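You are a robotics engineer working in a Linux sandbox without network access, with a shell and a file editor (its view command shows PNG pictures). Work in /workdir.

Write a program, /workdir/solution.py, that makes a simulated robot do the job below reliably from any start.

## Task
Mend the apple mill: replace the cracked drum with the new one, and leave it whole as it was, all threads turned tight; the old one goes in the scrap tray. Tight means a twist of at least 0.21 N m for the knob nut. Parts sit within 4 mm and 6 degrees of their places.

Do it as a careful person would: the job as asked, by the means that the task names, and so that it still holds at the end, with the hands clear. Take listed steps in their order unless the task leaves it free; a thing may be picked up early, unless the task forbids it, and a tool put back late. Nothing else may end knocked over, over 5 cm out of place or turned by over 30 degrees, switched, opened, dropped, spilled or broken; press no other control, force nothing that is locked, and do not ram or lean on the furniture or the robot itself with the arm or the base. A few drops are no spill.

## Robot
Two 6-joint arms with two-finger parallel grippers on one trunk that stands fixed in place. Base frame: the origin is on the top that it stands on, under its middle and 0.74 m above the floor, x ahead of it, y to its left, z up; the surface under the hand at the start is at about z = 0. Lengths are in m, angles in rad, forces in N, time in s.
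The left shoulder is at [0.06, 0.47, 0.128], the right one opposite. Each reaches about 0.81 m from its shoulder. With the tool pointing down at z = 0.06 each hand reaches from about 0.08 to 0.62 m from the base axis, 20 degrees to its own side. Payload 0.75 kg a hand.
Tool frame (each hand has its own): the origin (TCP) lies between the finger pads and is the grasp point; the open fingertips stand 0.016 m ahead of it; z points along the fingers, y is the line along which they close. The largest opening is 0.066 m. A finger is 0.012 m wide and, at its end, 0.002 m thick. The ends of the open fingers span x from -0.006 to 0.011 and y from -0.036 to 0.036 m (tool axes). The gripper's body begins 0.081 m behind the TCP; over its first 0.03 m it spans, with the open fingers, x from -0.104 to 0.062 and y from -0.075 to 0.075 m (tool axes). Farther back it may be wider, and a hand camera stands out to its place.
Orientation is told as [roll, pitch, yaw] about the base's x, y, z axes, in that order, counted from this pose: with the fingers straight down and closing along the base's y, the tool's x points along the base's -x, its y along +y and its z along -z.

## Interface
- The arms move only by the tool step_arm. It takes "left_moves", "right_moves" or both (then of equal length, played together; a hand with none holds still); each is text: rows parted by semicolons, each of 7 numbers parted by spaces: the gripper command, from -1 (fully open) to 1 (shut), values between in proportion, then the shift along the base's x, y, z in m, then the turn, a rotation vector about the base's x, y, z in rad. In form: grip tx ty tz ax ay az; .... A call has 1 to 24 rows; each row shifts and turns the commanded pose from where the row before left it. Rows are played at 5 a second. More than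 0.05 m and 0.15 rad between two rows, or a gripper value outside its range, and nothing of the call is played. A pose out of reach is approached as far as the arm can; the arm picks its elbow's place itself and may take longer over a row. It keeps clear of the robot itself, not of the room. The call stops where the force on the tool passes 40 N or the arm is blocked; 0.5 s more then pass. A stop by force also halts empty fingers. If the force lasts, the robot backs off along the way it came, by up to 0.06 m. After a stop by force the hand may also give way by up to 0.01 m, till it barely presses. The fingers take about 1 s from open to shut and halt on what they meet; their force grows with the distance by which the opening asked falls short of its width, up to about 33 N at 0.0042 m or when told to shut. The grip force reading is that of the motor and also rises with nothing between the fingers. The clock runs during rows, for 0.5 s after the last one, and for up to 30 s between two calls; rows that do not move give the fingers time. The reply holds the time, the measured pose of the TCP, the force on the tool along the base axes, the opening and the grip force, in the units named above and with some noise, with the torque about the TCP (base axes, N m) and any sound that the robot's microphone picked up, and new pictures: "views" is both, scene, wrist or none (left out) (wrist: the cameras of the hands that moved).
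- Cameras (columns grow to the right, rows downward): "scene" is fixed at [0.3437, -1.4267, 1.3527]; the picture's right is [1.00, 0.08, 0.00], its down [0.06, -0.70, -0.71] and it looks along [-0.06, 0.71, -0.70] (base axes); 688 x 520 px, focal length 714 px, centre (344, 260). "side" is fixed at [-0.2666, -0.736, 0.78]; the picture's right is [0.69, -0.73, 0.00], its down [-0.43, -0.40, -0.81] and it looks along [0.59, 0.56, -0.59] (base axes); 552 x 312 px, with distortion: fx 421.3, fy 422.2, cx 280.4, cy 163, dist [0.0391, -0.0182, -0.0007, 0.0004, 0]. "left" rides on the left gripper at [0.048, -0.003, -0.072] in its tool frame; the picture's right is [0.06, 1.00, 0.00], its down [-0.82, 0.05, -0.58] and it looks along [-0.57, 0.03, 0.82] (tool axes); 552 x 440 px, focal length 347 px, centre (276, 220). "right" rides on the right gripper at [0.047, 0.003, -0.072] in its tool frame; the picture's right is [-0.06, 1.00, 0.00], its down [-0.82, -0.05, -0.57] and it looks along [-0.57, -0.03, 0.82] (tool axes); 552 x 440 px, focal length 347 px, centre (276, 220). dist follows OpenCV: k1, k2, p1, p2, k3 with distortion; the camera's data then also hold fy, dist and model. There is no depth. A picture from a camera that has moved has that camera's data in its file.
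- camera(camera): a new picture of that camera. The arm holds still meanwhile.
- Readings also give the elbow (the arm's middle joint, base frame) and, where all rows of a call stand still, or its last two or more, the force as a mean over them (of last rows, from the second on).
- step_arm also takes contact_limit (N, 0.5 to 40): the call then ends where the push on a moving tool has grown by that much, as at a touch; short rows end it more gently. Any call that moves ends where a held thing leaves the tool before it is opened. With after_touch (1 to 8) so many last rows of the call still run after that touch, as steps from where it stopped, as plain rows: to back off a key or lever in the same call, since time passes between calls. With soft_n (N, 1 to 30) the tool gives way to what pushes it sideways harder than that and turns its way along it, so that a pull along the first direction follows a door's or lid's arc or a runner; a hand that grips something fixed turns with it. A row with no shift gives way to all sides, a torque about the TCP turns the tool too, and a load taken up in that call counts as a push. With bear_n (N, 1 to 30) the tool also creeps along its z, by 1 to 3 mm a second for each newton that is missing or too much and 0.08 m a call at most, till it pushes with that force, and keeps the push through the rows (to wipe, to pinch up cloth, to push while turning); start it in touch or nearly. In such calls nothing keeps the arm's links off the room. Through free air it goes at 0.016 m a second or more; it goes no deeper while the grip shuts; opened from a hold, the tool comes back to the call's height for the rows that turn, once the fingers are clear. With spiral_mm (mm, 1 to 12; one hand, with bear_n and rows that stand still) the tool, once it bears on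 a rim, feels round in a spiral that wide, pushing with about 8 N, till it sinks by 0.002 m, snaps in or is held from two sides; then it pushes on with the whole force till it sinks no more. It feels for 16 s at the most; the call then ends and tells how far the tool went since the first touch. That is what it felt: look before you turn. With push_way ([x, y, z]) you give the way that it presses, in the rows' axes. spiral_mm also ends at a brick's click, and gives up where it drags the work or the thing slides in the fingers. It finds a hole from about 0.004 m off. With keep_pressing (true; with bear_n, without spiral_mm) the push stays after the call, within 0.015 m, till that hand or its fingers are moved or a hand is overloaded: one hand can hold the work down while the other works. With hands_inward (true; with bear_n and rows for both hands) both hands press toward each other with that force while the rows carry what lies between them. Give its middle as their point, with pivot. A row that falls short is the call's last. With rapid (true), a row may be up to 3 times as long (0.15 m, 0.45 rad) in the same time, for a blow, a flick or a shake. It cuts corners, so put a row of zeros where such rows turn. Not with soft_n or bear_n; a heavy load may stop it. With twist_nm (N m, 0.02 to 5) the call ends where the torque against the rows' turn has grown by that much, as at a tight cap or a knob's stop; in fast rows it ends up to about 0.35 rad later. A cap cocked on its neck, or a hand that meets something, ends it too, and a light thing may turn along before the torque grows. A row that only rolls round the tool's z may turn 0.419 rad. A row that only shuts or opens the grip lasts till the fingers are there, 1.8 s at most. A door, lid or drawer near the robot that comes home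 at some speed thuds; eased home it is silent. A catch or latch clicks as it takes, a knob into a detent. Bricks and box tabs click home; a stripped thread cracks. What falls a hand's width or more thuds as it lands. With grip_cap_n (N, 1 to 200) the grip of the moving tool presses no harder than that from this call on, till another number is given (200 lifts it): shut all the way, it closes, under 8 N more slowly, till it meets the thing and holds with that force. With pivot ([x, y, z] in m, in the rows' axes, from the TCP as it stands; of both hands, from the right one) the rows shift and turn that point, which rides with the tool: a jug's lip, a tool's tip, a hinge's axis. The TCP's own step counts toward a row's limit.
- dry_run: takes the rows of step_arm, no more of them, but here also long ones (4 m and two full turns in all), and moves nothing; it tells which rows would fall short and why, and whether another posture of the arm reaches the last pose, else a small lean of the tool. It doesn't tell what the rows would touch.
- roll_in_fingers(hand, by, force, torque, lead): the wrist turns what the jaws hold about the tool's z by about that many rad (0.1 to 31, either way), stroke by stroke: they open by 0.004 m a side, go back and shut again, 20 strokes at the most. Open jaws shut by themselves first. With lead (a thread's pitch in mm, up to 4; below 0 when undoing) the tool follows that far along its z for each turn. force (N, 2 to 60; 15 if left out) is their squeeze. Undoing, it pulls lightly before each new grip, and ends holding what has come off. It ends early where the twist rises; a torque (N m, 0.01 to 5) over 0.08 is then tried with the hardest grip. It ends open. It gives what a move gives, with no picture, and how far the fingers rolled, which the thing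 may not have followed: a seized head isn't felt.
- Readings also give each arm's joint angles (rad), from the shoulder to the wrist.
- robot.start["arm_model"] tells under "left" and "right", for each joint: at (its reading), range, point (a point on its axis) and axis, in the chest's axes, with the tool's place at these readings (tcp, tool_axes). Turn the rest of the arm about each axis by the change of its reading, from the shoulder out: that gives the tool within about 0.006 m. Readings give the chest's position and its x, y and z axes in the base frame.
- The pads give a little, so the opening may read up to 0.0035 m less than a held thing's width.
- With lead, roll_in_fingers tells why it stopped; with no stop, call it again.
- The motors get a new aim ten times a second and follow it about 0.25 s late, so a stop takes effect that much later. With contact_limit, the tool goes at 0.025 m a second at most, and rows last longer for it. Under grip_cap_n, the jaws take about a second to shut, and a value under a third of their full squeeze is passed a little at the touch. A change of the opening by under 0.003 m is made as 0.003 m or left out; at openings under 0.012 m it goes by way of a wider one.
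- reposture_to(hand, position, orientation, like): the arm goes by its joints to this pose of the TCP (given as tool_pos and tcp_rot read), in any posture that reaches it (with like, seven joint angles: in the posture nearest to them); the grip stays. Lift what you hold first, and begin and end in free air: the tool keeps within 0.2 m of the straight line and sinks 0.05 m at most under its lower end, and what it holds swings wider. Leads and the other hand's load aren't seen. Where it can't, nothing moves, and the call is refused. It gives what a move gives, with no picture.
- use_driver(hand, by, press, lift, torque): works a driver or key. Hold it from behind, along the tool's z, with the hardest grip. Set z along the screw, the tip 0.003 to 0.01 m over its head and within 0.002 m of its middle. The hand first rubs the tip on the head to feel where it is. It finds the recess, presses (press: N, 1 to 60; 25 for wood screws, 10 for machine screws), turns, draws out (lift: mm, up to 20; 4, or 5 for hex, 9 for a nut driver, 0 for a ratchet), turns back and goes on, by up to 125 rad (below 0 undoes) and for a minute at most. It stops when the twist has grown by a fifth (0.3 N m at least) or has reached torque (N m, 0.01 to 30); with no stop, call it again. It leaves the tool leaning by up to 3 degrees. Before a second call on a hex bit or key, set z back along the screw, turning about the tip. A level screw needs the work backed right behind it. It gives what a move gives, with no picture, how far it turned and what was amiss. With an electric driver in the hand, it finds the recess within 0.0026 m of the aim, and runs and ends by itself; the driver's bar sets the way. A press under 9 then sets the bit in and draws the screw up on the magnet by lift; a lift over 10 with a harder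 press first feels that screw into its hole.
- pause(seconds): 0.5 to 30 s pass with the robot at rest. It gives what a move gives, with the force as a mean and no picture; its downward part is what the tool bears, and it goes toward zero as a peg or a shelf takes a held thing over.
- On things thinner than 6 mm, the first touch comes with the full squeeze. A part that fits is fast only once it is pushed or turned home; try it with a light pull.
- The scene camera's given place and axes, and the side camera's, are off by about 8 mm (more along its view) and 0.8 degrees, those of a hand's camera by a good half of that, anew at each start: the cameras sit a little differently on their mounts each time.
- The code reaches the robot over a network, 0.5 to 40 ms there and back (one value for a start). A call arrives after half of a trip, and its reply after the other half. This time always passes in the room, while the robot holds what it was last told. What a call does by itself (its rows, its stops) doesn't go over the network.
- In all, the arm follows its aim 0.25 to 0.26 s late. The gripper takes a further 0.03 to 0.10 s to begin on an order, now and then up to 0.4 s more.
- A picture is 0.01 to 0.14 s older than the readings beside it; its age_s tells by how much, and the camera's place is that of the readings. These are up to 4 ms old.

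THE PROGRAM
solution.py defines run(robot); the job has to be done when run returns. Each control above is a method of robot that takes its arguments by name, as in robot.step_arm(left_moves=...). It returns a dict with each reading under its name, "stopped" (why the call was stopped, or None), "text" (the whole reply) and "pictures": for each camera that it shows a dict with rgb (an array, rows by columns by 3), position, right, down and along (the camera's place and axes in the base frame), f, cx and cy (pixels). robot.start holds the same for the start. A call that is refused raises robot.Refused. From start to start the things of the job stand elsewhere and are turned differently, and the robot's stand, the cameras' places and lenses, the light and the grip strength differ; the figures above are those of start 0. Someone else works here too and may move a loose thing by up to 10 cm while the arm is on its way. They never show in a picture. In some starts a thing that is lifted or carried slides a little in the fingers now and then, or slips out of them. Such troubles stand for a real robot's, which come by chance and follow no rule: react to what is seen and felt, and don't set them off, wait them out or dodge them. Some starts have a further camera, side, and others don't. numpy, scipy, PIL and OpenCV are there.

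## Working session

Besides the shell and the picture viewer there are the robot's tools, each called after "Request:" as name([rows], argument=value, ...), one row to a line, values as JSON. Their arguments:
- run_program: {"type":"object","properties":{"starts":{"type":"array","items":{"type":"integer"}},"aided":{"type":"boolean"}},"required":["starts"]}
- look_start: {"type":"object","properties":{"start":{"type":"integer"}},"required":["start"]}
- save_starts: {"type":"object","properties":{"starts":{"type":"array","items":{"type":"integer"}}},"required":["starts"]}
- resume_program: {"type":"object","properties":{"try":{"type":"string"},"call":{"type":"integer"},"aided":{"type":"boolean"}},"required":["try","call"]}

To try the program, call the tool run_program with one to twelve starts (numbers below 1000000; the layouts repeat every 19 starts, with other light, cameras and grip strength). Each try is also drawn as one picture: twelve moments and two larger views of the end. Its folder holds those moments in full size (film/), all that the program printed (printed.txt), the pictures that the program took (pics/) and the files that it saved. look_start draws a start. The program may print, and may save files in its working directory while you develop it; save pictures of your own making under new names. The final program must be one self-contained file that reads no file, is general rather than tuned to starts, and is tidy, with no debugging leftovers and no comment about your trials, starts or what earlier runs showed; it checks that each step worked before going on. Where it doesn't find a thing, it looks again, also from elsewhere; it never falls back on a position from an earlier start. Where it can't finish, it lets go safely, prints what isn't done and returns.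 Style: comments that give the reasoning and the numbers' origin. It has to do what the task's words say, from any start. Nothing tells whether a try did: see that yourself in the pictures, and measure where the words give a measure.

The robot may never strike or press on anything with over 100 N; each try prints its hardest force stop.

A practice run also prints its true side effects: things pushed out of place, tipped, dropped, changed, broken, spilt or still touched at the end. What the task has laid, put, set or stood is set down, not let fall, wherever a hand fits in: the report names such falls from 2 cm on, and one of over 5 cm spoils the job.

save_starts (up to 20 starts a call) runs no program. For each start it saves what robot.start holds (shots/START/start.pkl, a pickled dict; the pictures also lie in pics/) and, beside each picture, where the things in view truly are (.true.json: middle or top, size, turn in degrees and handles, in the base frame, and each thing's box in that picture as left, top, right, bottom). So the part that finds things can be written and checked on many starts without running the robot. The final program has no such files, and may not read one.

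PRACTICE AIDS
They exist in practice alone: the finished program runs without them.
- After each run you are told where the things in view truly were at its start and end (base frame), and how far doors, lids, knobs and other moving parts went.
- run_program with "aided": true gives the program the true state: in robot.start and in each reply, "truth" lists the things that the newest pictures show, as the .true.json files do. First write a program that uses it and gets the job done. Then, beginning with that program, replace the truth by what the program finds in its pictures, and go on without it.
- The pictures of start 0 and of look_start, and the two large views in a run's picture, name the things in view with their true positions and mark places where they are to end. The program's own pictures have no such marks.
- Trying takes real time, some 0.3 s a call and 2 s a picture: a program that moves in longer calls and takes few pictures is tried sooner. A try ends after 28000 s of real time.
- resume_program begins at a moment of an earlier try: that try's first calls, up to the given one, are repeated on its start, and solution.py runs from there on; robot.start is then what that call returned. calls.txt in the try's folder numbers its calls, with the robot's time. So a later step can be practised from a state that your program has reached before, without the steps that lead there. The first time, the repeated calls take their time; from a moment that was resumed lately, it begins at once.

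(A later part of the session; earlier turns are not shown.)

```bash
cd /workdir; cat src/d_arm.py
```

```text
# ------------------------------------------------------------------ the arms

UPPER_ARM, ELBOW_OFFSET, FOREARM, WRIST = 300.0, 59.55, 300.0, 199.7   # from the arm model
JOINT_LIMITS = np.array([(-3.0, 3.0), (-1.75, 1.18), (0.32, 3.05), (-3.0, 3.0), (0.2, 2.15), (-3.0, 3.0)])
# The elbow reads 0.2 when the arm is straight; the robot follows well only from 13 degrees more.
LEAST_BEND = 0.42
# Fitted to slow moves both ways, in rad: how far each joint sags behind its aim for each
# metre of the lever that the arm's weight has on it, and how far the aim must lead before
# friction lets it move, without load and for each metre of that lever.
SAG = np.array([0, 55.0, 36.0, 70.0, 30.0, 0]) / 1000
DRAG = np.array([2.0, 4.7, 2.0, 2.7, 2.9, 2.4]) / 1000
DRAG_BY_LOAD = np.array([0, 28.0, 13.0, 0, 30.0, 0]) / 1000
WIDEST = 66.0
# The doubt about an arm before it has looked: where its base stands in the mill's frame,
# the zero of each joint, and the camera's seat on the hand.
ARM_DOUBT = np.r_[[20.0] * 3, 1 * DEG, 1 * DEG, 4 * DEG, [3 * DEG] * 6, [4.0] * 3, [0.4 * DEG] * 3]
# What those terms leave unexplained at the tool.
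ARM_SCATTER = spread(0.7, 0.25)


class Trouble(Exception):
    """A step that did not work."""


class Stopped(Trouble):
    """A move that the robot ended early."""


def slopes(function, x, step=1e-5):
    """The matrix that tells how a pose changes with the numbers it depends on."""
    here = function(x)
    return np.array([change_to(function(x + step * e), here) / step for e in np.eye(len(x))]).T


def finger_shadow(view, tool, opening):
    """The pixels that the hand's own fingers cover."""
    mask = np.zeros(view.blind.shape, np.uint8)
    for finger, border in zip(fingers(opening).solids, (-999, 999)):
        corners = view.project(apply(tool, finger.corners))[0]
        tip, inner_tip, outer, inner = corners[[2, 0, 6, 4]]
        # Behind the tapered part each finger has a square heel.
        heel = tip + 1.45 * (outer - tip)
        edge = [corners[1], tip, heel, heel + (border, 0), (heel[0] + border, 999), inner_tip + 4 * (inner - inner_tip), inner_tip]
        cv2.fillPoly(mask, [np.int32(np.round(edge))], 1)
    return cv2.dilate(mask, np.ones((7, 7), np.uint8)) > 0


class Arm:
    """One arm.  Its readings are off by degrees, so it learns its own errors from what
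    its camera sees, and is always told where the tool is truly to go."""

    def __init__(self, robot, name):
        self.robot, self.name = robot, name
        self.side = 1 if name == "left" else -1
        self.shoulder = (np.array(robot.start["arm_model"][name]["point"][1]) + robot.start["chest position"]) * 1000
        self.grip, self.held = -1.0, None
        self.read(robot.start)
        self.aim, self.bias = self.q, np.zeros(6)
        view = View(robot.start["pictures"][name])
        self.first_mount, self.tint, self.mount_mark = inv(self.forward(self.q)) @ view.camera, view.table_tint(), None
        self.begin(SAME)

    def begin(self, base):
        """Forgets what it has learnt, and takes the robot to stand at about this pose."""
        self.first_base, self.local, self.marks = base, SAME, []
        self.errors, self.errors_cov = np.zeros(18), np.diag(ARM_DOUBT ** 2)

    # -- kinematics

    def forward(self, q):
        """The tool's pose in the robot's own reckoning."""
        about_z = -self.side * Z
        upper = turn(about_z * q[0]) @ turn(Y * q[1])
        fore = upper @ turn(Y * q[2])
        hand = fore @ turn(about_z * q[3]) @ turn(Y * q[4]) @ turn(about_z * q[5])
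        return pose(self.shoulder + upper @ (ELBOW_OFFSET, 0, UPPER_ARM) + fore[:, 2] * FOREARM + hand[:, 2] * WRIST, hand)

    def links(self, q):
        """The places of the elbow and the wrist, and the joints' axes."""
        about_z = -self.side * Z
        upper = turn(about_z * q[0]) @ turn(Y * q[1])
        fore = upper @ turn(Y * q[2])
        bent = fore @ turn(about_z * q[3]) @ turn(Y * q[4])
        elbow = self.shoulder + upper @ (ELBOW_OFFSET, 0, UPPER_ARM)
        return elbow, elbow + fore[:, 2] * FOREARM, np.array([about_z, upper[:, 1], upper[:, 1], fore @ about_z, bent[:, 1], bent[:, 2]])

    def inverse(self, tool):
        """Elbow-up joint angles for a pose; past full reach the arm is just stretched."""
        wrist = tool[:3, 3] - WRIST * tool[:3, 2] - self.shoulder
        upper, span = np.hypot(UPPER_ARM, ELBOW_OFFSET), np.linalg.norm(wrist)
        bend = np.arccos(np.clip((span ** 2 - upper ** 2 - FOREARM ** 2) / (2 * upper * FOREARM), -1, 1))
        kink, heading = np.arctan2(ELBOW_OFFSET, UPPER_ARM), np.arctan2(wrist[1], wrist[0])
        lift = np.arccos(wrist[2] / span) - np.arctan2(FOREARM * np.sin(bend), upper + FOREARM * np.cos(bend)) - kink
        hand = (turn(Z * heading) @ turn(Y * (lift + bend + kink))).T @ tool[:3, :3]
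        roll = -self.side * np.arctan2(hand[2, 1], -hand[2, 0])
        return np.array([-self.side * heading, lift, bend + kink, -self.side * np.arctan2(hand[1, 2], hand[0, 2]),
                         np.arccos(np.clip(hand[2, 2], -1, 1)), roll])

    @property
    def base(self):
        return self.local @ nudged(self.first_base, self.errors[:6])

    @property
    def mount(self):
        return nudged(self.first_mount, self.errors[12:])

    @property
    def tool(self):
        return self.tool_at(self.q)

    def tool_at(self, q):
        return self.base @ self.forward(q + self.errors[6:12])

    def joints_for(self, tool):
        return wrapped(self.inverse(inv(self.base) @ tool) - self.errors[6:12])

    @staticmethod
    def allowed(q):
        return bool(((q > JOINT_LIMITS[:, 0]) & (q < JOINT_LIMITS[:, 1])).all())

    def effort(self, tool):
        """How awkward a pose is: nothing with the elbow well bent, the tool upright and the
        wrist far from its stops; infinite out of reach."""
        if tool[2, 2] > -0.3:
            return np.inf
        q = self.joints_for(tool)
        if not self.allowed(q) or q[2] < LEAST_BEND or abs(q[5]) > 2.9:
            return np.inf
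        awkward = (1.2 - q[2]) / 0.35, (q[2] - 2.3) / 0.3, np.arccos(min(-tool[2, 2], 1)) / (25 * DEG), (abs(q[5]) - 2.4) / 0.4
        return float((np.maximum(awkward, 0) ** 2).sum())

    def within_reach(self, tool):
        """The pose, leaning outward as far as it takes to reach it.  It leans about what the
        hand holds, so that this stays where it was meant to be."""
        pivot = (tool @ self.held.pose if self.held else tool)[:3, 3]
        across = unit(np.cross(pivot - apply(self.base, self.shoulder), Z))
        for lean in range(0, 50, 2):
            leaning = pose(pivot) @ turned(across, lean) @ shifted(tool, -pivot)
            q = self.joints_for(leaning)
            if q[2] > LEAST_BEND + 0.08 and q[4] < JOINT_LIMITS[4, 1] - 0.05:
                break
        return leaning

    # -- learning its errors

    def camera_for(self, q, errors):
        return nudged(self.first_base, errors[:6]) @ self.forward(q + errors[6:12]) @ nudged(self.first_mount, errors[12:])

    def place_camera(self, view):
        """Gives one of its views the camera's pose, and the doubt about it, as known by now."""
        tool = self.tool_at(view.joints)
        by_errors = slopes(lambda errors: self.camera_for(view.joints, errors), self.errors)
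        view.camera = tool @ self.mount
        view.doubt = by_errors @ self.errors_cov @ by_errors.T + carried(ARM_SCATTER, tool, view.camera)

    def look(self):
        self.play([self.aim], views="wrist")
        view = View(self.reply["pictures"][self.name], self.tint)
        view.joints = self.q
        self.place_camera(view)
        view.blind = finger_shadow(view, self.tool, self.opening)
        return view

    def seat_camera(self):
        """The fingers show in every picture, which tells how the camera sits on the hand."""
        view = View(self.reply["pictures"][self.name], self.tint)
        view.camera, view.doubt = self.first_mount, np.diag(ARM_DOUBT[12:] ** 2)
        cov, found = locate(view, fingers(self.opening), SAME, view.doubt_at(SAME)).alone()
        cov = carried(cov + spread(0.2, 0.4), SAME, self.first_mount)
        self.mount_mark = inv(found) @ self.first_mount, np.linalg.inv(np.linalg.cholesky(cov))
        self.fit()

    def learn(self, view, seen):
        """Takes in a sighting of the mill, which truly stands at the origin."""
        seen_cov, found = seen.alone()
        scatter = carried(ARM_SCATTER, self.tool_at(view.joints), SAME)
        # Sightings from one posture err alike, so a new one takes the place of its nearest.
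        gaps = [np.linalg.norm(q - view.joints) for q, _, _ in self.marks]
        if gaps and (min(gaps) < 0.04 or len(gaps) >= 30):
            del self.marks[np.argmin(gaps)]
        self.marks.append((view.joints, inv(view.camera) @ found, np.linalg.inv(np.linalg.cholesky(seen_cov + scatter))))
        self.fit()
        # The rest of the misfit belongs to this posture, and holds for moves near it.
        rest = change_to(SAME, self.camera_for(view.joints, self.errors) @ self.marks[-1][1])
        self.local = nudged(SAME, scatter @ np.linalg.solve(seen_cov + scatter, rest))
        self.place_camera(view)

    def fit(self):
        def misfits(errors):
            rows = [errors / ARM_DOUBT]
            if self.mount_mark:
                rows.append(self.mount_mark[1] @ change_to(nudged(self.first_mount, errors[12:]), self.mount_mark[0]))
            for q, mill, scale in self.marks:
                row = scale @ change_to(self.camera_for(q, errors) @ mill, SAME)
                # A sighting that is far out counts less.
                rows.append(row / (1 + row @ row / 25) ** 0.25)
            return np.concatenate(rows)

        result = least_squares(misfits, self.errors, x_scale=ARM_DOUBT, max_nfev=12 if len(self.marks) < 6 else 3)
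        self.errors, self.errors_cov = result.x, np.linalg.inv(result.jac.T @ result.jac)

    # -- moving

    def read(self, reply):
        def get(key):
            return np.array(reply[f"{self.name}_{key}"])
        # The tool's pose is read more finely than the joints are, so it refines them.
        told = pose(get("tool_pos") * 1000, Rotation.from_euler("xyz", get("tcp_rot")).as_matrix() @ DOWN)
        q = np.delete(get("joint angles"), 2)
        fine = np.repeat([1 / 0.05, 1 / 0.0005], 3)
        rows = slopes(self.forward, q) * fine[:, None]
        self.q = q + np.linalg.solve(rows.T @ rows + np.eye(6) / 0.001 ** 2, rows.T @ (fine * change_to(told, self.forward(q))))
        self.opening, self.squeeze = float(get("opening")) * 1000, float(get("finger_force"))
        self.force, self.torque, self.reply = get("ft_force"), get("wrist_torque"), reply

    def call(self, method, **arguments):
        try:
            reply = getattr(self.robot, method)(**arguments)
        except self.robot.Refused as refusal:
            raise Trouble(f"{method} was refused: {refusal}") from None
        self.read(reply)
        return reply

    def anchor(self):
        """Rows count from the commanded pose, which is not told at the start; this sets it."""
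        self.aim, self.bias = self.q + self.friction(self.q)[0] - self.bias, np.zeros(6)
        aim = self.forward(self.aim)
        self.call("reposture_to", hand=self.name, position=list(aim[:3, 3] / 1000),
                  orientation=list(Rotation.from_matrix(aim[:3, :3] @ DOWN).as_euler("xyz")),
                  like=list(np.insert(self.q, 2, 0)))

    def play(self, aims, **options):
        """Sends a row for each set of joint aims."""
        for first in range(0, len(aims), 24):
            rows = []
            for aim in aims[first:first + 24]:
                change = change_to(self.forward(aim), self.forward(self.aim))
                rows.append(" ".join(f"{v:.7f}" for v in (self.grip, *change[:3] / 1000, *change[3:])))
                self.aim = aim
            reply = self.call("step_arm", **{f"{self.name}_moves": "; ".join(rows)}, **options)
            stopped = reply["stopped"] or ("out of reach" if "out of reach" in reply["text"] else None)
            if stopped:
                self.aim, self.bias = self.q, np.zeros(6)
            if self.held and self.opening < 0.6 * self.held.kind.width[0]:
                raise Trouble(f"the {self.held.name} has slipped out of the fingers")
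            if stopped:
                raise Stopped(f"the {self.name} arm stopped: {stopped}")

    def friction(self, q):
        """The middle and the half width of the band in which each joint's aim may lead it
        without moving it."""
        elbow, wrist, axes = self.links(q)
        hand = wrist + 110 * axes[5]
        arms = [0 * X, (elbow + hand) / 2 - self.shoulder, hand - elbow, hand - wrist, hand - wrist, 0 * X]
        lever_arm = (np.cross(arms, -Z) * axes).sum(1) / 1000
        return self.bias - SAG * lever_arm, DRAG + DRAG_BY_LOAD * abs(lever_arm)

    def follow(self, path, speed, free=True, **options):
        """Runs through joint angles at `speed` mm a row, each joint's aim leading it by
        what friction takes, so that the tool keeps to the path."""
        path = np.array([self.q, *path])
        tools = [self.forward(q) for q in path]
        steps = [change_to(b, a) for a, b in zip(tools, tools[1:])]
        travel = np.cumsum([0] + [max(np.linalg.norm(s[:3]), 230 * np.linalg.norm(s[3:]), 1e-6) for s in steps])
        # Fast moves begin and end gently.
        rows = int(np.ceil(travel[-1] / speed)) + (3 if speed > 8 else 0)
        pace = np.minimum(np.minimum(np.arange(rows) + 1, rows - np.arange(rows)), 3 if speed > 8 else 1)
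        marks = np.cumsum(pace) / pace.sum() * travel[-1]
        middle, band = self.friction(self.q)
        at, side, aims = self.q, np.clip((self.aim - middle - self.q) / band, -1, 1), []
        driven = np.zeros(6, bool)
        for q in np.array([np.interp(marks, travel, joint) for joint in path.T]).T:
            # The band is known to about 2 mrad, so it is not crossed for less than that.
            moves = (abs(q - at) > 0.0015) | ((q - at) * side > 0) & (abs(side) > 0.6)
            side, at, driven = np.where(moves, np.sign(q - at), side), np.where(moves, q, at), driven | moves
            middle, band = self.friction(q)
            aims.append(at + middle + side * band)
        self.play(aims, **options)
        if free:
            # The true command wanders off the one sent by some tenths of a mm a call.
            self.bias = self.bias + np.where(driven, 0.7, 0.3) * np.clip(at - self.q, -0.015, 0.015)

    def line(self, goal, start=None):
        """Joint angles along the straight way between two poses; the wrist rolls evenly."""
        start = self.tool if start is None else start
        change = np.r_[goal[:3, 3] - start[:3, 3], swing(start[:3, 2], goal[:3, 2])]
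        rolls = self.joints_for(start)[5], self.joints_for(goal)[5]
        steps = max(np.linalg.norm(change[:3]) / 6, np.linalg.norm(change[3:]) / 0.05, abs(rolls[1] - rolls[0]) / 0.1)
        return [np.r_[self.joints_for(nudged(start, change * share))[:5], np.interp(share, (0, 1), rolls)]
                for share in np.linspace(0, 1, 2 + int(steps))[1:]]

    def slide(self, goal, speed=6.0, free=True):
        self.follow(self.line(goal), speed, free)

    def settle(self, goal, way, within, point=(0, 0, 16), tries=5):
        """Brings a point of the tool to within so many mm of the line that runs through its goal
        along `way`.  A joint at rest sticks and then jumps, so each try backs off 4 mm
        and comes in moving."""
        for attempt in range(tries):
            miss = change_to(goal @ pose(point), self.tool @ pose(point))
            along = miss[:3] @ way
            near = np.linalg.norm(miss[:3] - along * way) < within and abs(along) < 1.5 and np.linalg.norm(miss[3:]) < 0.8 * DEG
            if near or attempt > 1 and along > 3:
                return
            self.follow([self.joints_for(shifted(goal, -4 * way)), self.joints_for(goal)], 2)

    def open_to(self, opening, **options):
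        self.grip = float(np.clip(1 - 2 * opening / WIDEST, -1, 1))
        self.play([self.aim], **options)
```

```bash
cd /workdir; cat src/e_bench.py src/f_watch.py
```

```text
# ------------------------------------------------------------------ the bench, and planning on it

@dataclass(eq=False)
class Thing:
    name: str
    kind: Kind
    pose: np.ndarray = None     # in the mill's frame, or while it is held in the tool's; None till found
    place: "Place" = None       # what it sits in; None on the bare table
    holder: Arm = None
    gripped: np.ndarray = None  # its pose in the tool's frame when it was taken, or last slid
    sure: bool = True           # has it been seen from near by?

    @property
    def where(self):
        return self.pose if self.holder is None else self.holder.tool @ self.pose


@dataclass(eq=False)
class Place:
    host: Thing                 # None for the bare table
    poses: list                 # that a part may take there, in the host's frame
    depth: float = 0.0          # how far before such a pose it may first touch
    way: tuple = (0, 0, -1)     # along which it goes in, in the host's frame
    tip: tuple = None           # the part's point that has to meet a hole or a stud, if any has to
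    push: float = 2.0           # how far past the pose it is pushed to be sure that it is home
    turning: bool = True        # has the part to turn as the host turns?
    costs: list = None          # of the poses, where some are better than others

    @property
    def origin(self):
        return SAME if self.host is None else self.host.pose

    @property
    def inward(self):
        return self.origin[:3, :3] @ self.way

    @property
    def seat(self):
        return self.origin @ self.poses[0]


TABLE_TOP = Place(None, [])


def joined(things):
    """One shape made of several things that stand fast together."""
    return Shape(*(solid.moved(thing.pose) for thing in things for solid in thing.kind.shape.solids))


def looking(target, distance, heading, slant):
    """The tool's pose from which its camera sees a point, `slant` degrees off straight down, in
    the upper half of the picture, which the fingers leave free."""
    view = pose(target) @ turned(Z, heading) @ turned(Y, -slant) @ pose(distance * Z)
    return view @ turned(Y, 20) @ pose(rotation=DOWN) @ pose((-47.6, 0, 71.7))


class Bench:
    """What is known of the things on the table, and how the arms get about among them."""

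    def __init__(self, robot):
        self.robot = robot
        self.arms = [Arm(robot, name) for name in ("left", "right")]
        self.trunk = Thing("robot", Kind(ROBOT), SAME)
        self.frame = Thing("mill", Kind(FRAME), SAME)
        self.tray = Thing("scrap tray", Kind(TRAY))
        self.leaflet = Thing("leaflet", Kind(LEAFLET))
        self.stand = Thing("drum stand", Kind(STAND))
        self.block = Thing("slotted block", Kind(BLOCK, spins=turns(Z, 180)))
        self.new_drum = Thing("new drum", NEW_DRUM_KIND)

        def fitted(name, kind, place):
            return Thing(name, kind, place.seat, place)

        # The depths are from where a stud's top, the axle's end or a wall's edge is first met.
        self.old_drum = fitted("cracked drum", OLD_DRUM_KIND, Place(self.frame, [pose(AXLE_Z * Z)], 25))
        self.caps = [fitted("bearing cap", CAP_KIND, Place(self.frame, [side @ pose((0, STUDS[0][1], AXLE_Z))],
                                                           STUD_TOP - AXLE_Z, tip=(36, 0, 0))) for side in turns(Z, 180)]
        self.ring = fitted("spacer ring", RING_KIND, Place(self.old_drum, [pose(-72.6 * Y)], 36, Y, (0, 5.85, 0), 0, False))
        self.wheel = fitted("handwheel", WHEEL_KIND, Place(self.old_drum, [pose(-91.2 * Y)], 21.5, Y, (0, 9.8, 0), 0))
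        self.hopper = fitted("hopper", HOPPER_KIND, Place(self.frame, [pose(118 * Z)], STUD_TOP - 118, tip=(0, 0, 0)))
        self.nuts = [fitted("knob nut", NUT_KIND, Place(self.frame, [pose(stud + 126 * Z)], STUD_TOP - 126, tip=(0, 0, 0)))
                     for stud in STUDS]
        self.parts = [self.old_drum, *self.caps, self.ring, self.wheel, self.hopper, *self.nuts]
        self.loose = [self.tray, self.leaflet, self.stand, self.block, self.new_drum]

    def bodies(self, but=()):
        return [(thing.kind.shape, thing.where) for thing in (self.trunk, self.frame, *self.parts, *self.loose)
                if thing.pose is not None and thing not in but]

    def in_mill(self, thing):
        return thing is self.frame or bool(thing and thing.place and self.in_mill(thing.place.host))

    # -- room

    def obstacles(self, but=()):
        return np.vstack([apply(where, shape.skin[0]) for shape, where in self.bodies(but)])

    @staticmethod
    def clearance(points, arm, tool, opening, load=None):
        """About how near the hand, its load and the forearm come to the points and to the table."""
        hand = hand_solids(round(opening))
        groups = [(hand, np.vstack([solid.corners for solid in hand]), tool)]
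        if load:
            groups.append((load.kind.shape.solids, load.kind.shape.corners, tool @ load.pose))
        least = 40.0
        for solids, corners, where in groups:
            local = apply(inv(where), points)
            local = local[((local > corners.min(0) - 30) & (local < corners.max(0) + 30)).all(1)]
            least = min(least, apply(where, corners)[:, 2].min(), *(solid.outside(local).min(initial=40) for solid in solids))
        # The forearm with its motors is about 90 mm thick.
        elbow, wrist = apply(arm.base, arm.links(arm.joints_for(tool) + arm.errors[6:12])[:2])
        high = points[points[:, 2] > min(elbow[2], wrist[2]) - 85] - elbow
        along = np.clip(high @ (wrist - elbow) / FOREARM ** 2, 0, 1)
        return min(least, np.linalg.norm(high - np.outer(along, wrist - elbow), axis=1).min(initial=85) - 45)

    def free_table(self, thing):
        """A few spots with room round them, near the mill, and for each arm within easy reach."""
        # The wheel needs the space before it to come off and go on.
        points = np.vstack([self.obstacles([thing]), WHEEL.skin[0] + (0, -130, AXLE_Z)])
        spots = apply(self.trunk.pose, np.mgrid[40:560:15, -450:451:15, 0:1].reshape(3, -1).T)
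        rest = thing.kind.rests[0]
        size = np.linalg.norm(apply(rest, thing.kind.shape.corners)[:, :2], axis=1).max()
        room = cKDTree(points[points[:, 2] < 330, :2]).query(spots[:, :2])[0] - size
        # The open fingers need 45 mm beside a thing; more makes every grasp possible.
        cost = np.where(room < 20, np.inf, (np.maximum(70 - room, 0) / 15) ** 2) + (np.linalg.norm(spots, axis=1) / 200) ** 2
        chosen = []
        for arm in self.arms:
            span = np.linalg.norm((spots - apply(arm.base, arm.shoulder))[:, :2], axis=1)
            left = cost + (np.maximum(abs(span - 370) - 110, 0) / 30) ** 2
            for _ in range(4):
                chosen.append(left.argmin())
                left[np.linalg.norm(spots - spots[chosen[-1]], axis=1) < 80] = np.inf
        chosen = [k for k in set(chosen) if np.isfinite(cost[k])]
        return Place(None, [pose(spots[k]) @ yaw @ rest for k in chosen for yaw in turns(Z, 45)], costs=np.repeat(cost[chosen], 8))

    # -- choosing how to take a thing and where to put it

    def choose(self, thing, place):
        """The arm, the grasp, the pose in the place and the twin of the part that do a move
        with the least effort and the most room."""
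        points, kind = self.obstacles([thing]), thing.kind

        def ends(tool, at):
            return tool, shifted(tool, -(at.depth + 4) * at.inward)

        def effort(arm, tool, at):
            return max(map(arm.effort, ends(tool, at))) if tool[2, 2] < -0.3 else np.inf

        def crowding(arm, tool, at):
            hover = arm.within_reach(tool @ pose(-HOVER * Z))
            room = min(self.clearance(points, arm, hover, WIDEST), *(self.clearance(points, arm, t, kind.opening) for t in ends(tool, at)))
            return np.inf if room < 0.5 else (max(14 - room, 0) / 4) ** 2

        origin = thing.place or TABLE_TOP
        if thing.holder:
            holds = [(0, thing.holder, inv(thing.pose))]
        else:
            holds = [(effort(arm, thing.pose @ grasp, origin), arm, grasp) for arm in self.arms for grasp in kind.grasps]
        holds = [hold for hold in holds if np.isfinite(hold[0])]
        plans = []
        for k, (cost, arm, grasp) in enumerate(holds):
            roll = arm.joints_for(thing.where @ grasp)[5]
            for (i, local), twin in itertools.product(enumerate(place.poses), kind.twins if place.host else [SAME]):
                tool = place.origin @ local @ twin @ grasp
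                total = cost + effort(arm, tool, place) + (0 if place.costs is None else place.costs[i])
                if np.isfinite(total):
                    plans.append((total + 0.15 * abs(arm.joints_for(tool)[5] - roll), k, local, twin))
        at_source = cache(lambda k: 0 if thing.holder else crowding(holds[k][1], thing.pose @ holds[k][2], origin))
        least, best = np.inf, None
        for total, k, local, twin in sorted(plans, key=lambda plan: plan[0]):
            _, arm, grasp = holds[k]
            if total < least and total + at_source(k) < least:
                total += at_source(k) + crowding(arm, place.origin @ local @ twin @ grasp, place)
                if total < least:
                    least, best = total, (arm, grasp, local, twin)
        if best is None:
            raise Trouble(f"no arm can take the {thing.name} where it is to go")
        return best

    # -- getting there

    def route(self, arm, goal):
        """The lowest clear way up, across and down, as three lists of joint angles."""
        points, start = self.obstacles([arm.held]), arm.tool

        def room(tool):
            return self.clearance(points, arm, tool, arm.opening, arm.held)

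        # A fast move keeps 20 mm off everything, but its ends may lie in narrow places.
        ends = [(end, min(room(end), 5) - 2) for end in (start, goal)]

        def clear(path):
            for q in path[::-2]:
                tool = arm.tool_at(q)
                needed = min(least + 0.2 * np.linalg.norm(change_to(tool, end) * (1, 1, 0, 0, 0, 80)) for end, least in ends)
                if not arm.allowed(q) or room(tool) < min(needed, 20):
                    return False
            return True

        lowest = max(start[2, 3], goal[2, 3])
        # A swing of the first joint to either side gets round the mast.
        for detour, height in itertools.product((0, 0.3, -0.3, 0.6, -0.6), np.arange(lowest, max(lowest + 1, 400), 20)):
            up, over = (end if height < end[2, 3] + 1 else arm.within_reach(shifted(end, (height - end[2, 3]) * Z)) for end in (start, goal))
            first, last = arm.joints_for(up), arm.joints_for(over)
            shares = np.linspace(0, 1, 3 + int(np.linalg.norm((last - first) * (50, 50, 30, 20, 20, 10)) + 100 * abs(detour)))
            across = [first + share * (last - first) + detour * np.sin(share * np.pi) * np.eye(6)[0] for share in shares]
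            legs = arm.line(up), across, arm.line(goal, over)
            if all(map(clear, legs)):
                return legs
        raise Trouble(f"the {arm.name} arm has no clear way")

    def travel(self, arm, goal):
        """Takes a hand to a pose some way off, after the other one has made room."""
        for other in self.arms:
            if other is not arm:
                self.rest(other)
        self.go(arm, goal)

    def go(self, arm, goal):
        for leg, speed in zip(self.route(arm, goal), (10, 18, 12) if arm.held else (16, 27, 16)):
            if abs(np.array(leg) - arm.q).max() > 0.01:
                arm.follow(leg, speed)
        arm.local = SAME
        arm.anchor()

    def rest(self, arm):
        """Out to its own side, higher than anything on the table."""
        aside = self.trunk.pose @ above((300, arm.side * 500, 330))
        if apart(arm.tool, aside)[0] > 60:
            self.go(arm, aside)


# ------------------------------------------------------------------ finding and following things

HOVER = 50.0    # how far back from a grasp the hand waits to look
# How far a thing is usually off where it should be: in its seat, by the play there; on the
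# table, by how it was let go; in the hand (tool axes), by what flat pads leave free.
SEATED = spread(0.5, 0.4)
LYING = spread((2.5, 2.5, 1), (1, 1, 3))
IN_HAND = spread((1, 0.5, 1), (1, 2, 0.7))
# A part that is truly there has an edge along two thirds of its outline or more.
LEAST_MERIT = 0.42


class Lost(Trouble):
    """A thing that is not where it was."""

    def __init__(self, thing):
        super().__init__(f"the {thing.name} is not where it was")
        self.thing = thing


class Watcher(Bench):
    """Keeps what is known of the things true to the pictures."""

    def sight_mill(self, arm, view):
        """Corrects what the arm believes of itself, and with it the view's camera."""
        firm = [self.frame] + [part for part in (*self.caps, self.hopper) if self.in_mill(part) and self.is_home(part)]
        seen = locate(view, joined(firm), SAME, 2 * view.doubt_at(SAME), self.bodies(firm))
        if seen.share < 0.5 or seen.count < 25:
            return False
        arm.learn(view, seen)
        view.doubt = carried(seen.cov, SAME, view.camera)
        return True

    @staticmethod
    def is_home(thing):
        """Is it in its seat, with a good part of the task's 4 mm and 6 degrees to spare?"""
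        if thing.holder:
            return False
        seat = thing.place.seat
        shift, twist = change_to(thing.pose, seat).reshape(2, 3)
        axis = seat[:3, :3] @ thing.kind.axis
        return np.linalg.norm(shift) < 3 and np.linalg.norm(twist - axis * (twist @ axis)) < 4 * DEG

    def expected(self, view, thing):
        """Where a thing should show in a view, and how far it may be off in the usual way."""
        if thing.holder:
            where = thing.holder.tool @ thing.gripped
            cov = carried(IN_HAND, thing.holder.tool, where)
        elif self.in_mill(thing):
            # Only its slide along its axis and its roll are kept from the last look.
            seat = thing.place.seat
            axis = seat[:3, :3] @ thing.kind.axis
            where = nudged(seat, (change_to(thing.pose, seat).reshape(2, 3) @ np.outer(axis, axis)).ravel())
            cov = SEATED + view.doubt_at(where)
        else:
            # A part may lie across something; tray and block stand on the table itself.
            where = thing.pose if thing.kind.grasps else flattened(thing.pose)
            cov = LYING + view.doubt_at(where)
        axis = where[:3, :3] @ thing.kind.axis
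        return where, cov + np.kron(np.diag([1.0, 4 * DEG]) ** 2, np.outer(axis, axis))

    def follow(self, view, thing, spins=(SAME,)):
        """Fits a thing where it should be, and again with room for a slide or a push, which is
        believed only if it fits clearly better.  Tells whether the thing was seen."""
        (where, cov), shape, others = self.expected(view, thing), thing.kind.shape, self.bodies([thing])
        usual = max((locate(view, shape, where @ spin, cov, others) for spin in spins), key=lambda seen: seen.merit)
        unusual = locate(view, shape, usual.pose if len(spins) > 1 else where, 16 * cov + spread(2, 1), others)
        slid = unusual.merit > usual.merit + 0.08
        seen = unusual if slid else usual
        if seen.merit < LEAST_MERIT:
            return False
        thing.pose = inv(thing.holder.tool) @ seen.pose if thing.holder else seen.pose
        if thing.holder and (slid or len(spins) > 1):
            thing.gripped = thing.pose
        return True

    def watch(self, arm, *things):
        """One look for all that a step depends on: the mill, some things, and what the hand holds.
        What sits in the mill may be too hidden to be seen; a loose thing has to show."""
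        view = arm.look()
        if any(map(self.in_mill, things)):
            self.sight_mill(arm, view)
        if arm.held:
            self.follow(view, arm.held)
        unseen = [thing for thing in things if thing not in (None, self.frame) and not self.follow(view, thing)]
        for thing in unseen:
            if not self.in_mill(thing):
                raise Lost(thing)
        return not unseen

    def vantages(self, thing, distance):
        """Poses from which an empty hand has a good view of a thing, each from another side."""
        shape, points = thing.kind.shape, self.obstacles()
        target, marks = apply(thing.pose, shape.middle), apply(thing.pose, shape.skin[0][::len(shape.skin[0]) // 30])
        options = []
        for arm, heading, slant in itertools.product(self.arms, range(0, 360, 30), (10, 30)):
            tool = looking(target, distance, heading, slant)
            if not arm.held and np.isfinite(arm.effort(tool)) and self.clearance(points, arm, tool, WIDEST) > 25:
                eye = (tool @ arm.mount)[:3, 3]
                hidden = np.any([other.cast(apply(inv(where), eye), (marks - eye) @ where[:3, :3])[0] < 0.98
                                 for other, where in self.bodies([thing])], 0)
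                options.append((arm.effort(tool) + 20 * hidden.mean() + apart(tool, arm.tool)[0] / 300, arm, heading, tool))
        used = []
        for _, arm, heading, tool in sorted(options, key=lambda option: option[0]):
            if all(abs(wrapped(heading - other, 360)) > 70 for other in used):
                used.append(heading)
                yield arm, tool

    def inspect(self, thing):
        """A close look, which also tells which way round a thing lies."""
        for arm, tool in itertools.islice(self.vantages(thing, 110 + 1.2 * thing.kind.shape.radius), 2):
            arm.open_to(WIDEST)
            self.travel(arm, tool)
            if self.follow(arm.look(), thing, thing.kind.spins):
                thing.sure = True
                return
        raise Lost(thing)

    def best_fit(self, shape, rests, views, middle, radius, others):
        """The likeliest pose of a shape on the table, or None if none fits the views."""
        best, most = None, LEAST_MERIT
        for guess in likely_poses(views, shape, rests, middle, radius, others, 6):
            nearest = sorted(views, key=lambda view: -len(Outline(view, shape, guess, others).points))[:2]
            # The guess is good to a few of the chart's cells.
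            rough = spread([max(shape.radius / 12, 5)] * 2 + [2.5], (2.5, 2.5, 7))
            seen = [locate(view, shape, guess, rough + view.doubt_at(guess), others) for view in nearest]
            merit = np.average([s.merit for s in seen], weights=[s.count + 1 for s in seen])
            if merit > most:
                best, most = max(seen, key=lambda s: s.count).pose, merit
        return best

    def find(self, thing, views, middle, radius):
        found = self.best_fit(thing.kind.shape, thing.kind.rests, views, middle, radius, self.bodies([thing]))
        if found is not None:
            thing.pose, thing.place, thing.sure = found if thing.kind.grasps else flattened(found), None, False
        return found is not None

    def search(self, thing):
        """Looks for a thing that was moved or has fallen: round its last place first, from side
        after side, and then all over the table."""
        middle, views = thing.pose[:3, 3] * (1, 1, 0), []
        thing.pose, thing.place = pose(middle) @ thing.kind.rests[0], None
        for arm, tool in self.vantages(thing, 380):
            arm.open_to(WIDEST)
            self.travel(arm, tool)
            views.append(arm.look())
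            if len(views) > 1 and self.find(thing, views, middle, 190):
                return
        views += [view for arm in self.arms if not arm.held for turn_by in (0, 50) for view in self.sweep(arm, turn_by)]
        if not self.find(thing, views, apply(self.trunk.pose, 300 * X), 500):
            raise Trouble(f"the {thing.name} is nowhere to be seen")

    # -- the first look round

    def find_mill(self):
        """Puts the robot roughly into the mill's frame, by the fixed cameras; if they fail, again
        with the arms out of their way, and last by the hands' own."""
        mill = joined([self.frame, *self.parts])
        pictures = {name: picture for name, picture in self.robot.start["pictures"].items() if name in ("scene", "side")}
        for attempt in range(3):
            views = [View(picture, View(picture).table_tint()) for picture in pictures.values()]
            if attempt == 2:
                views = [view for arm in self.arms for view in self.sweep(arm, 0)]
            found = self.best_fit(mill, [SAME], views, (300, 0), 450, [(ROBOT, SAME)])
            if found is not None:
                self.trunk.pose = inv(flattened(found))
                return
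            for arm in self.arms:
                arm.slide(above((300, arm.side * 500, 330)), 25)
            pictures = {name: self.robot.camera(camera=name)["pictures"][name] for name in pictures}
        raise Trouble("the mill is nowhere to be seen")

    def glance(self, arm, target, distance, heading, slant):
        """A view from high up, with the heading counted in the robot's frame."""
        self.travel(arm, arm.within_reach(looking(target, distance, heading + yaw_of(self.trunk.pose) / DEG, slant)))
        view = arm.look()
        arm.tint = arm.tint + 0.3 * view.table_tint(self.trunk.pose)
        return view

    def calibrate(self, arm):
        """Views of the mill from several sides, till three in a row agree."""
        arm.begin(self.trunk.pose)
        views, agreed = [], 0
        for heading, slant in ((90, 25), (45, 30), (130, 30), (70, 12), (110, 35), (20, 25), (150, 15), (90, 35)):
            views.append(self.glance(arm, 70 * Z, 390, -arm.side * heading, slant))
            if not arm.mount_mark:
                arm.seat_camera()
                arm.place_camera(views[-1])
            agreed = agreed + 1 if self.sight_mill(arm, views[-1]) else 0
            if agreed == 3:
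                return views
            if not agreed:
                arm.begin(self.trunk.pose)
        raise Trouble(f"the {arm.name} hand's camera does not make out the mill")

    def sweep(self, arm, turn_by):
        """Views that together cover an arm's half of the table."""
        return [self.glance(arm, apply(self.trunk.pose, (x, arm.side * y, 0)), 470, arm.side * (heading + turn_by), slant)
                for x, y, heading, slant in ((470, 260, 0, 30), (300, 260, 0, 15), (110, 200, -150, 25))]

    def survey(self):
        self.find_mill()
        for arm in self.arms:
            arm.begin(self.trunk.pose)
            arm.anchor()
        views = {arm: self.calibrate(arm) + self.sweep(arm, 0) for arm in self.arms}
        # By now both shoulders are known to a few mm, and the trunk stands between them.
        left, right = (apply(arm.base, arm.shoulder) for arm in self.arms)
        facing = turned(Z, np.arctan2(right[0] - left[0], left[1] - right[1]) / DEG)
        self.trunk.pose = pose((left + right) / 2 * (1, 1, 0)) @ facing @ pose(-self.arms[0].shoulder * X)
        for turn_by in (50, None):
            for arm in self.arms:
                for view in views[arm]:
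                    arm.place_camera(view)
            for thing in self.loose:
                if thing.pose is None:
                    self.find(thing, sum(views.values(), []), apply(self.trunk.pose, 300 * X), 500)
            if turn_by is None or all(thing.pose is not None for thing in self.loose):
                break
            for arm in self.arms:
                views[arm] += self.sweep(arm, turn_by)
        for thing in (self.tray, self.block, self.new_drum):
            if thing.pose is None:
                raise Trouble(f"the {thing.name} is nowhere to be seen")
```

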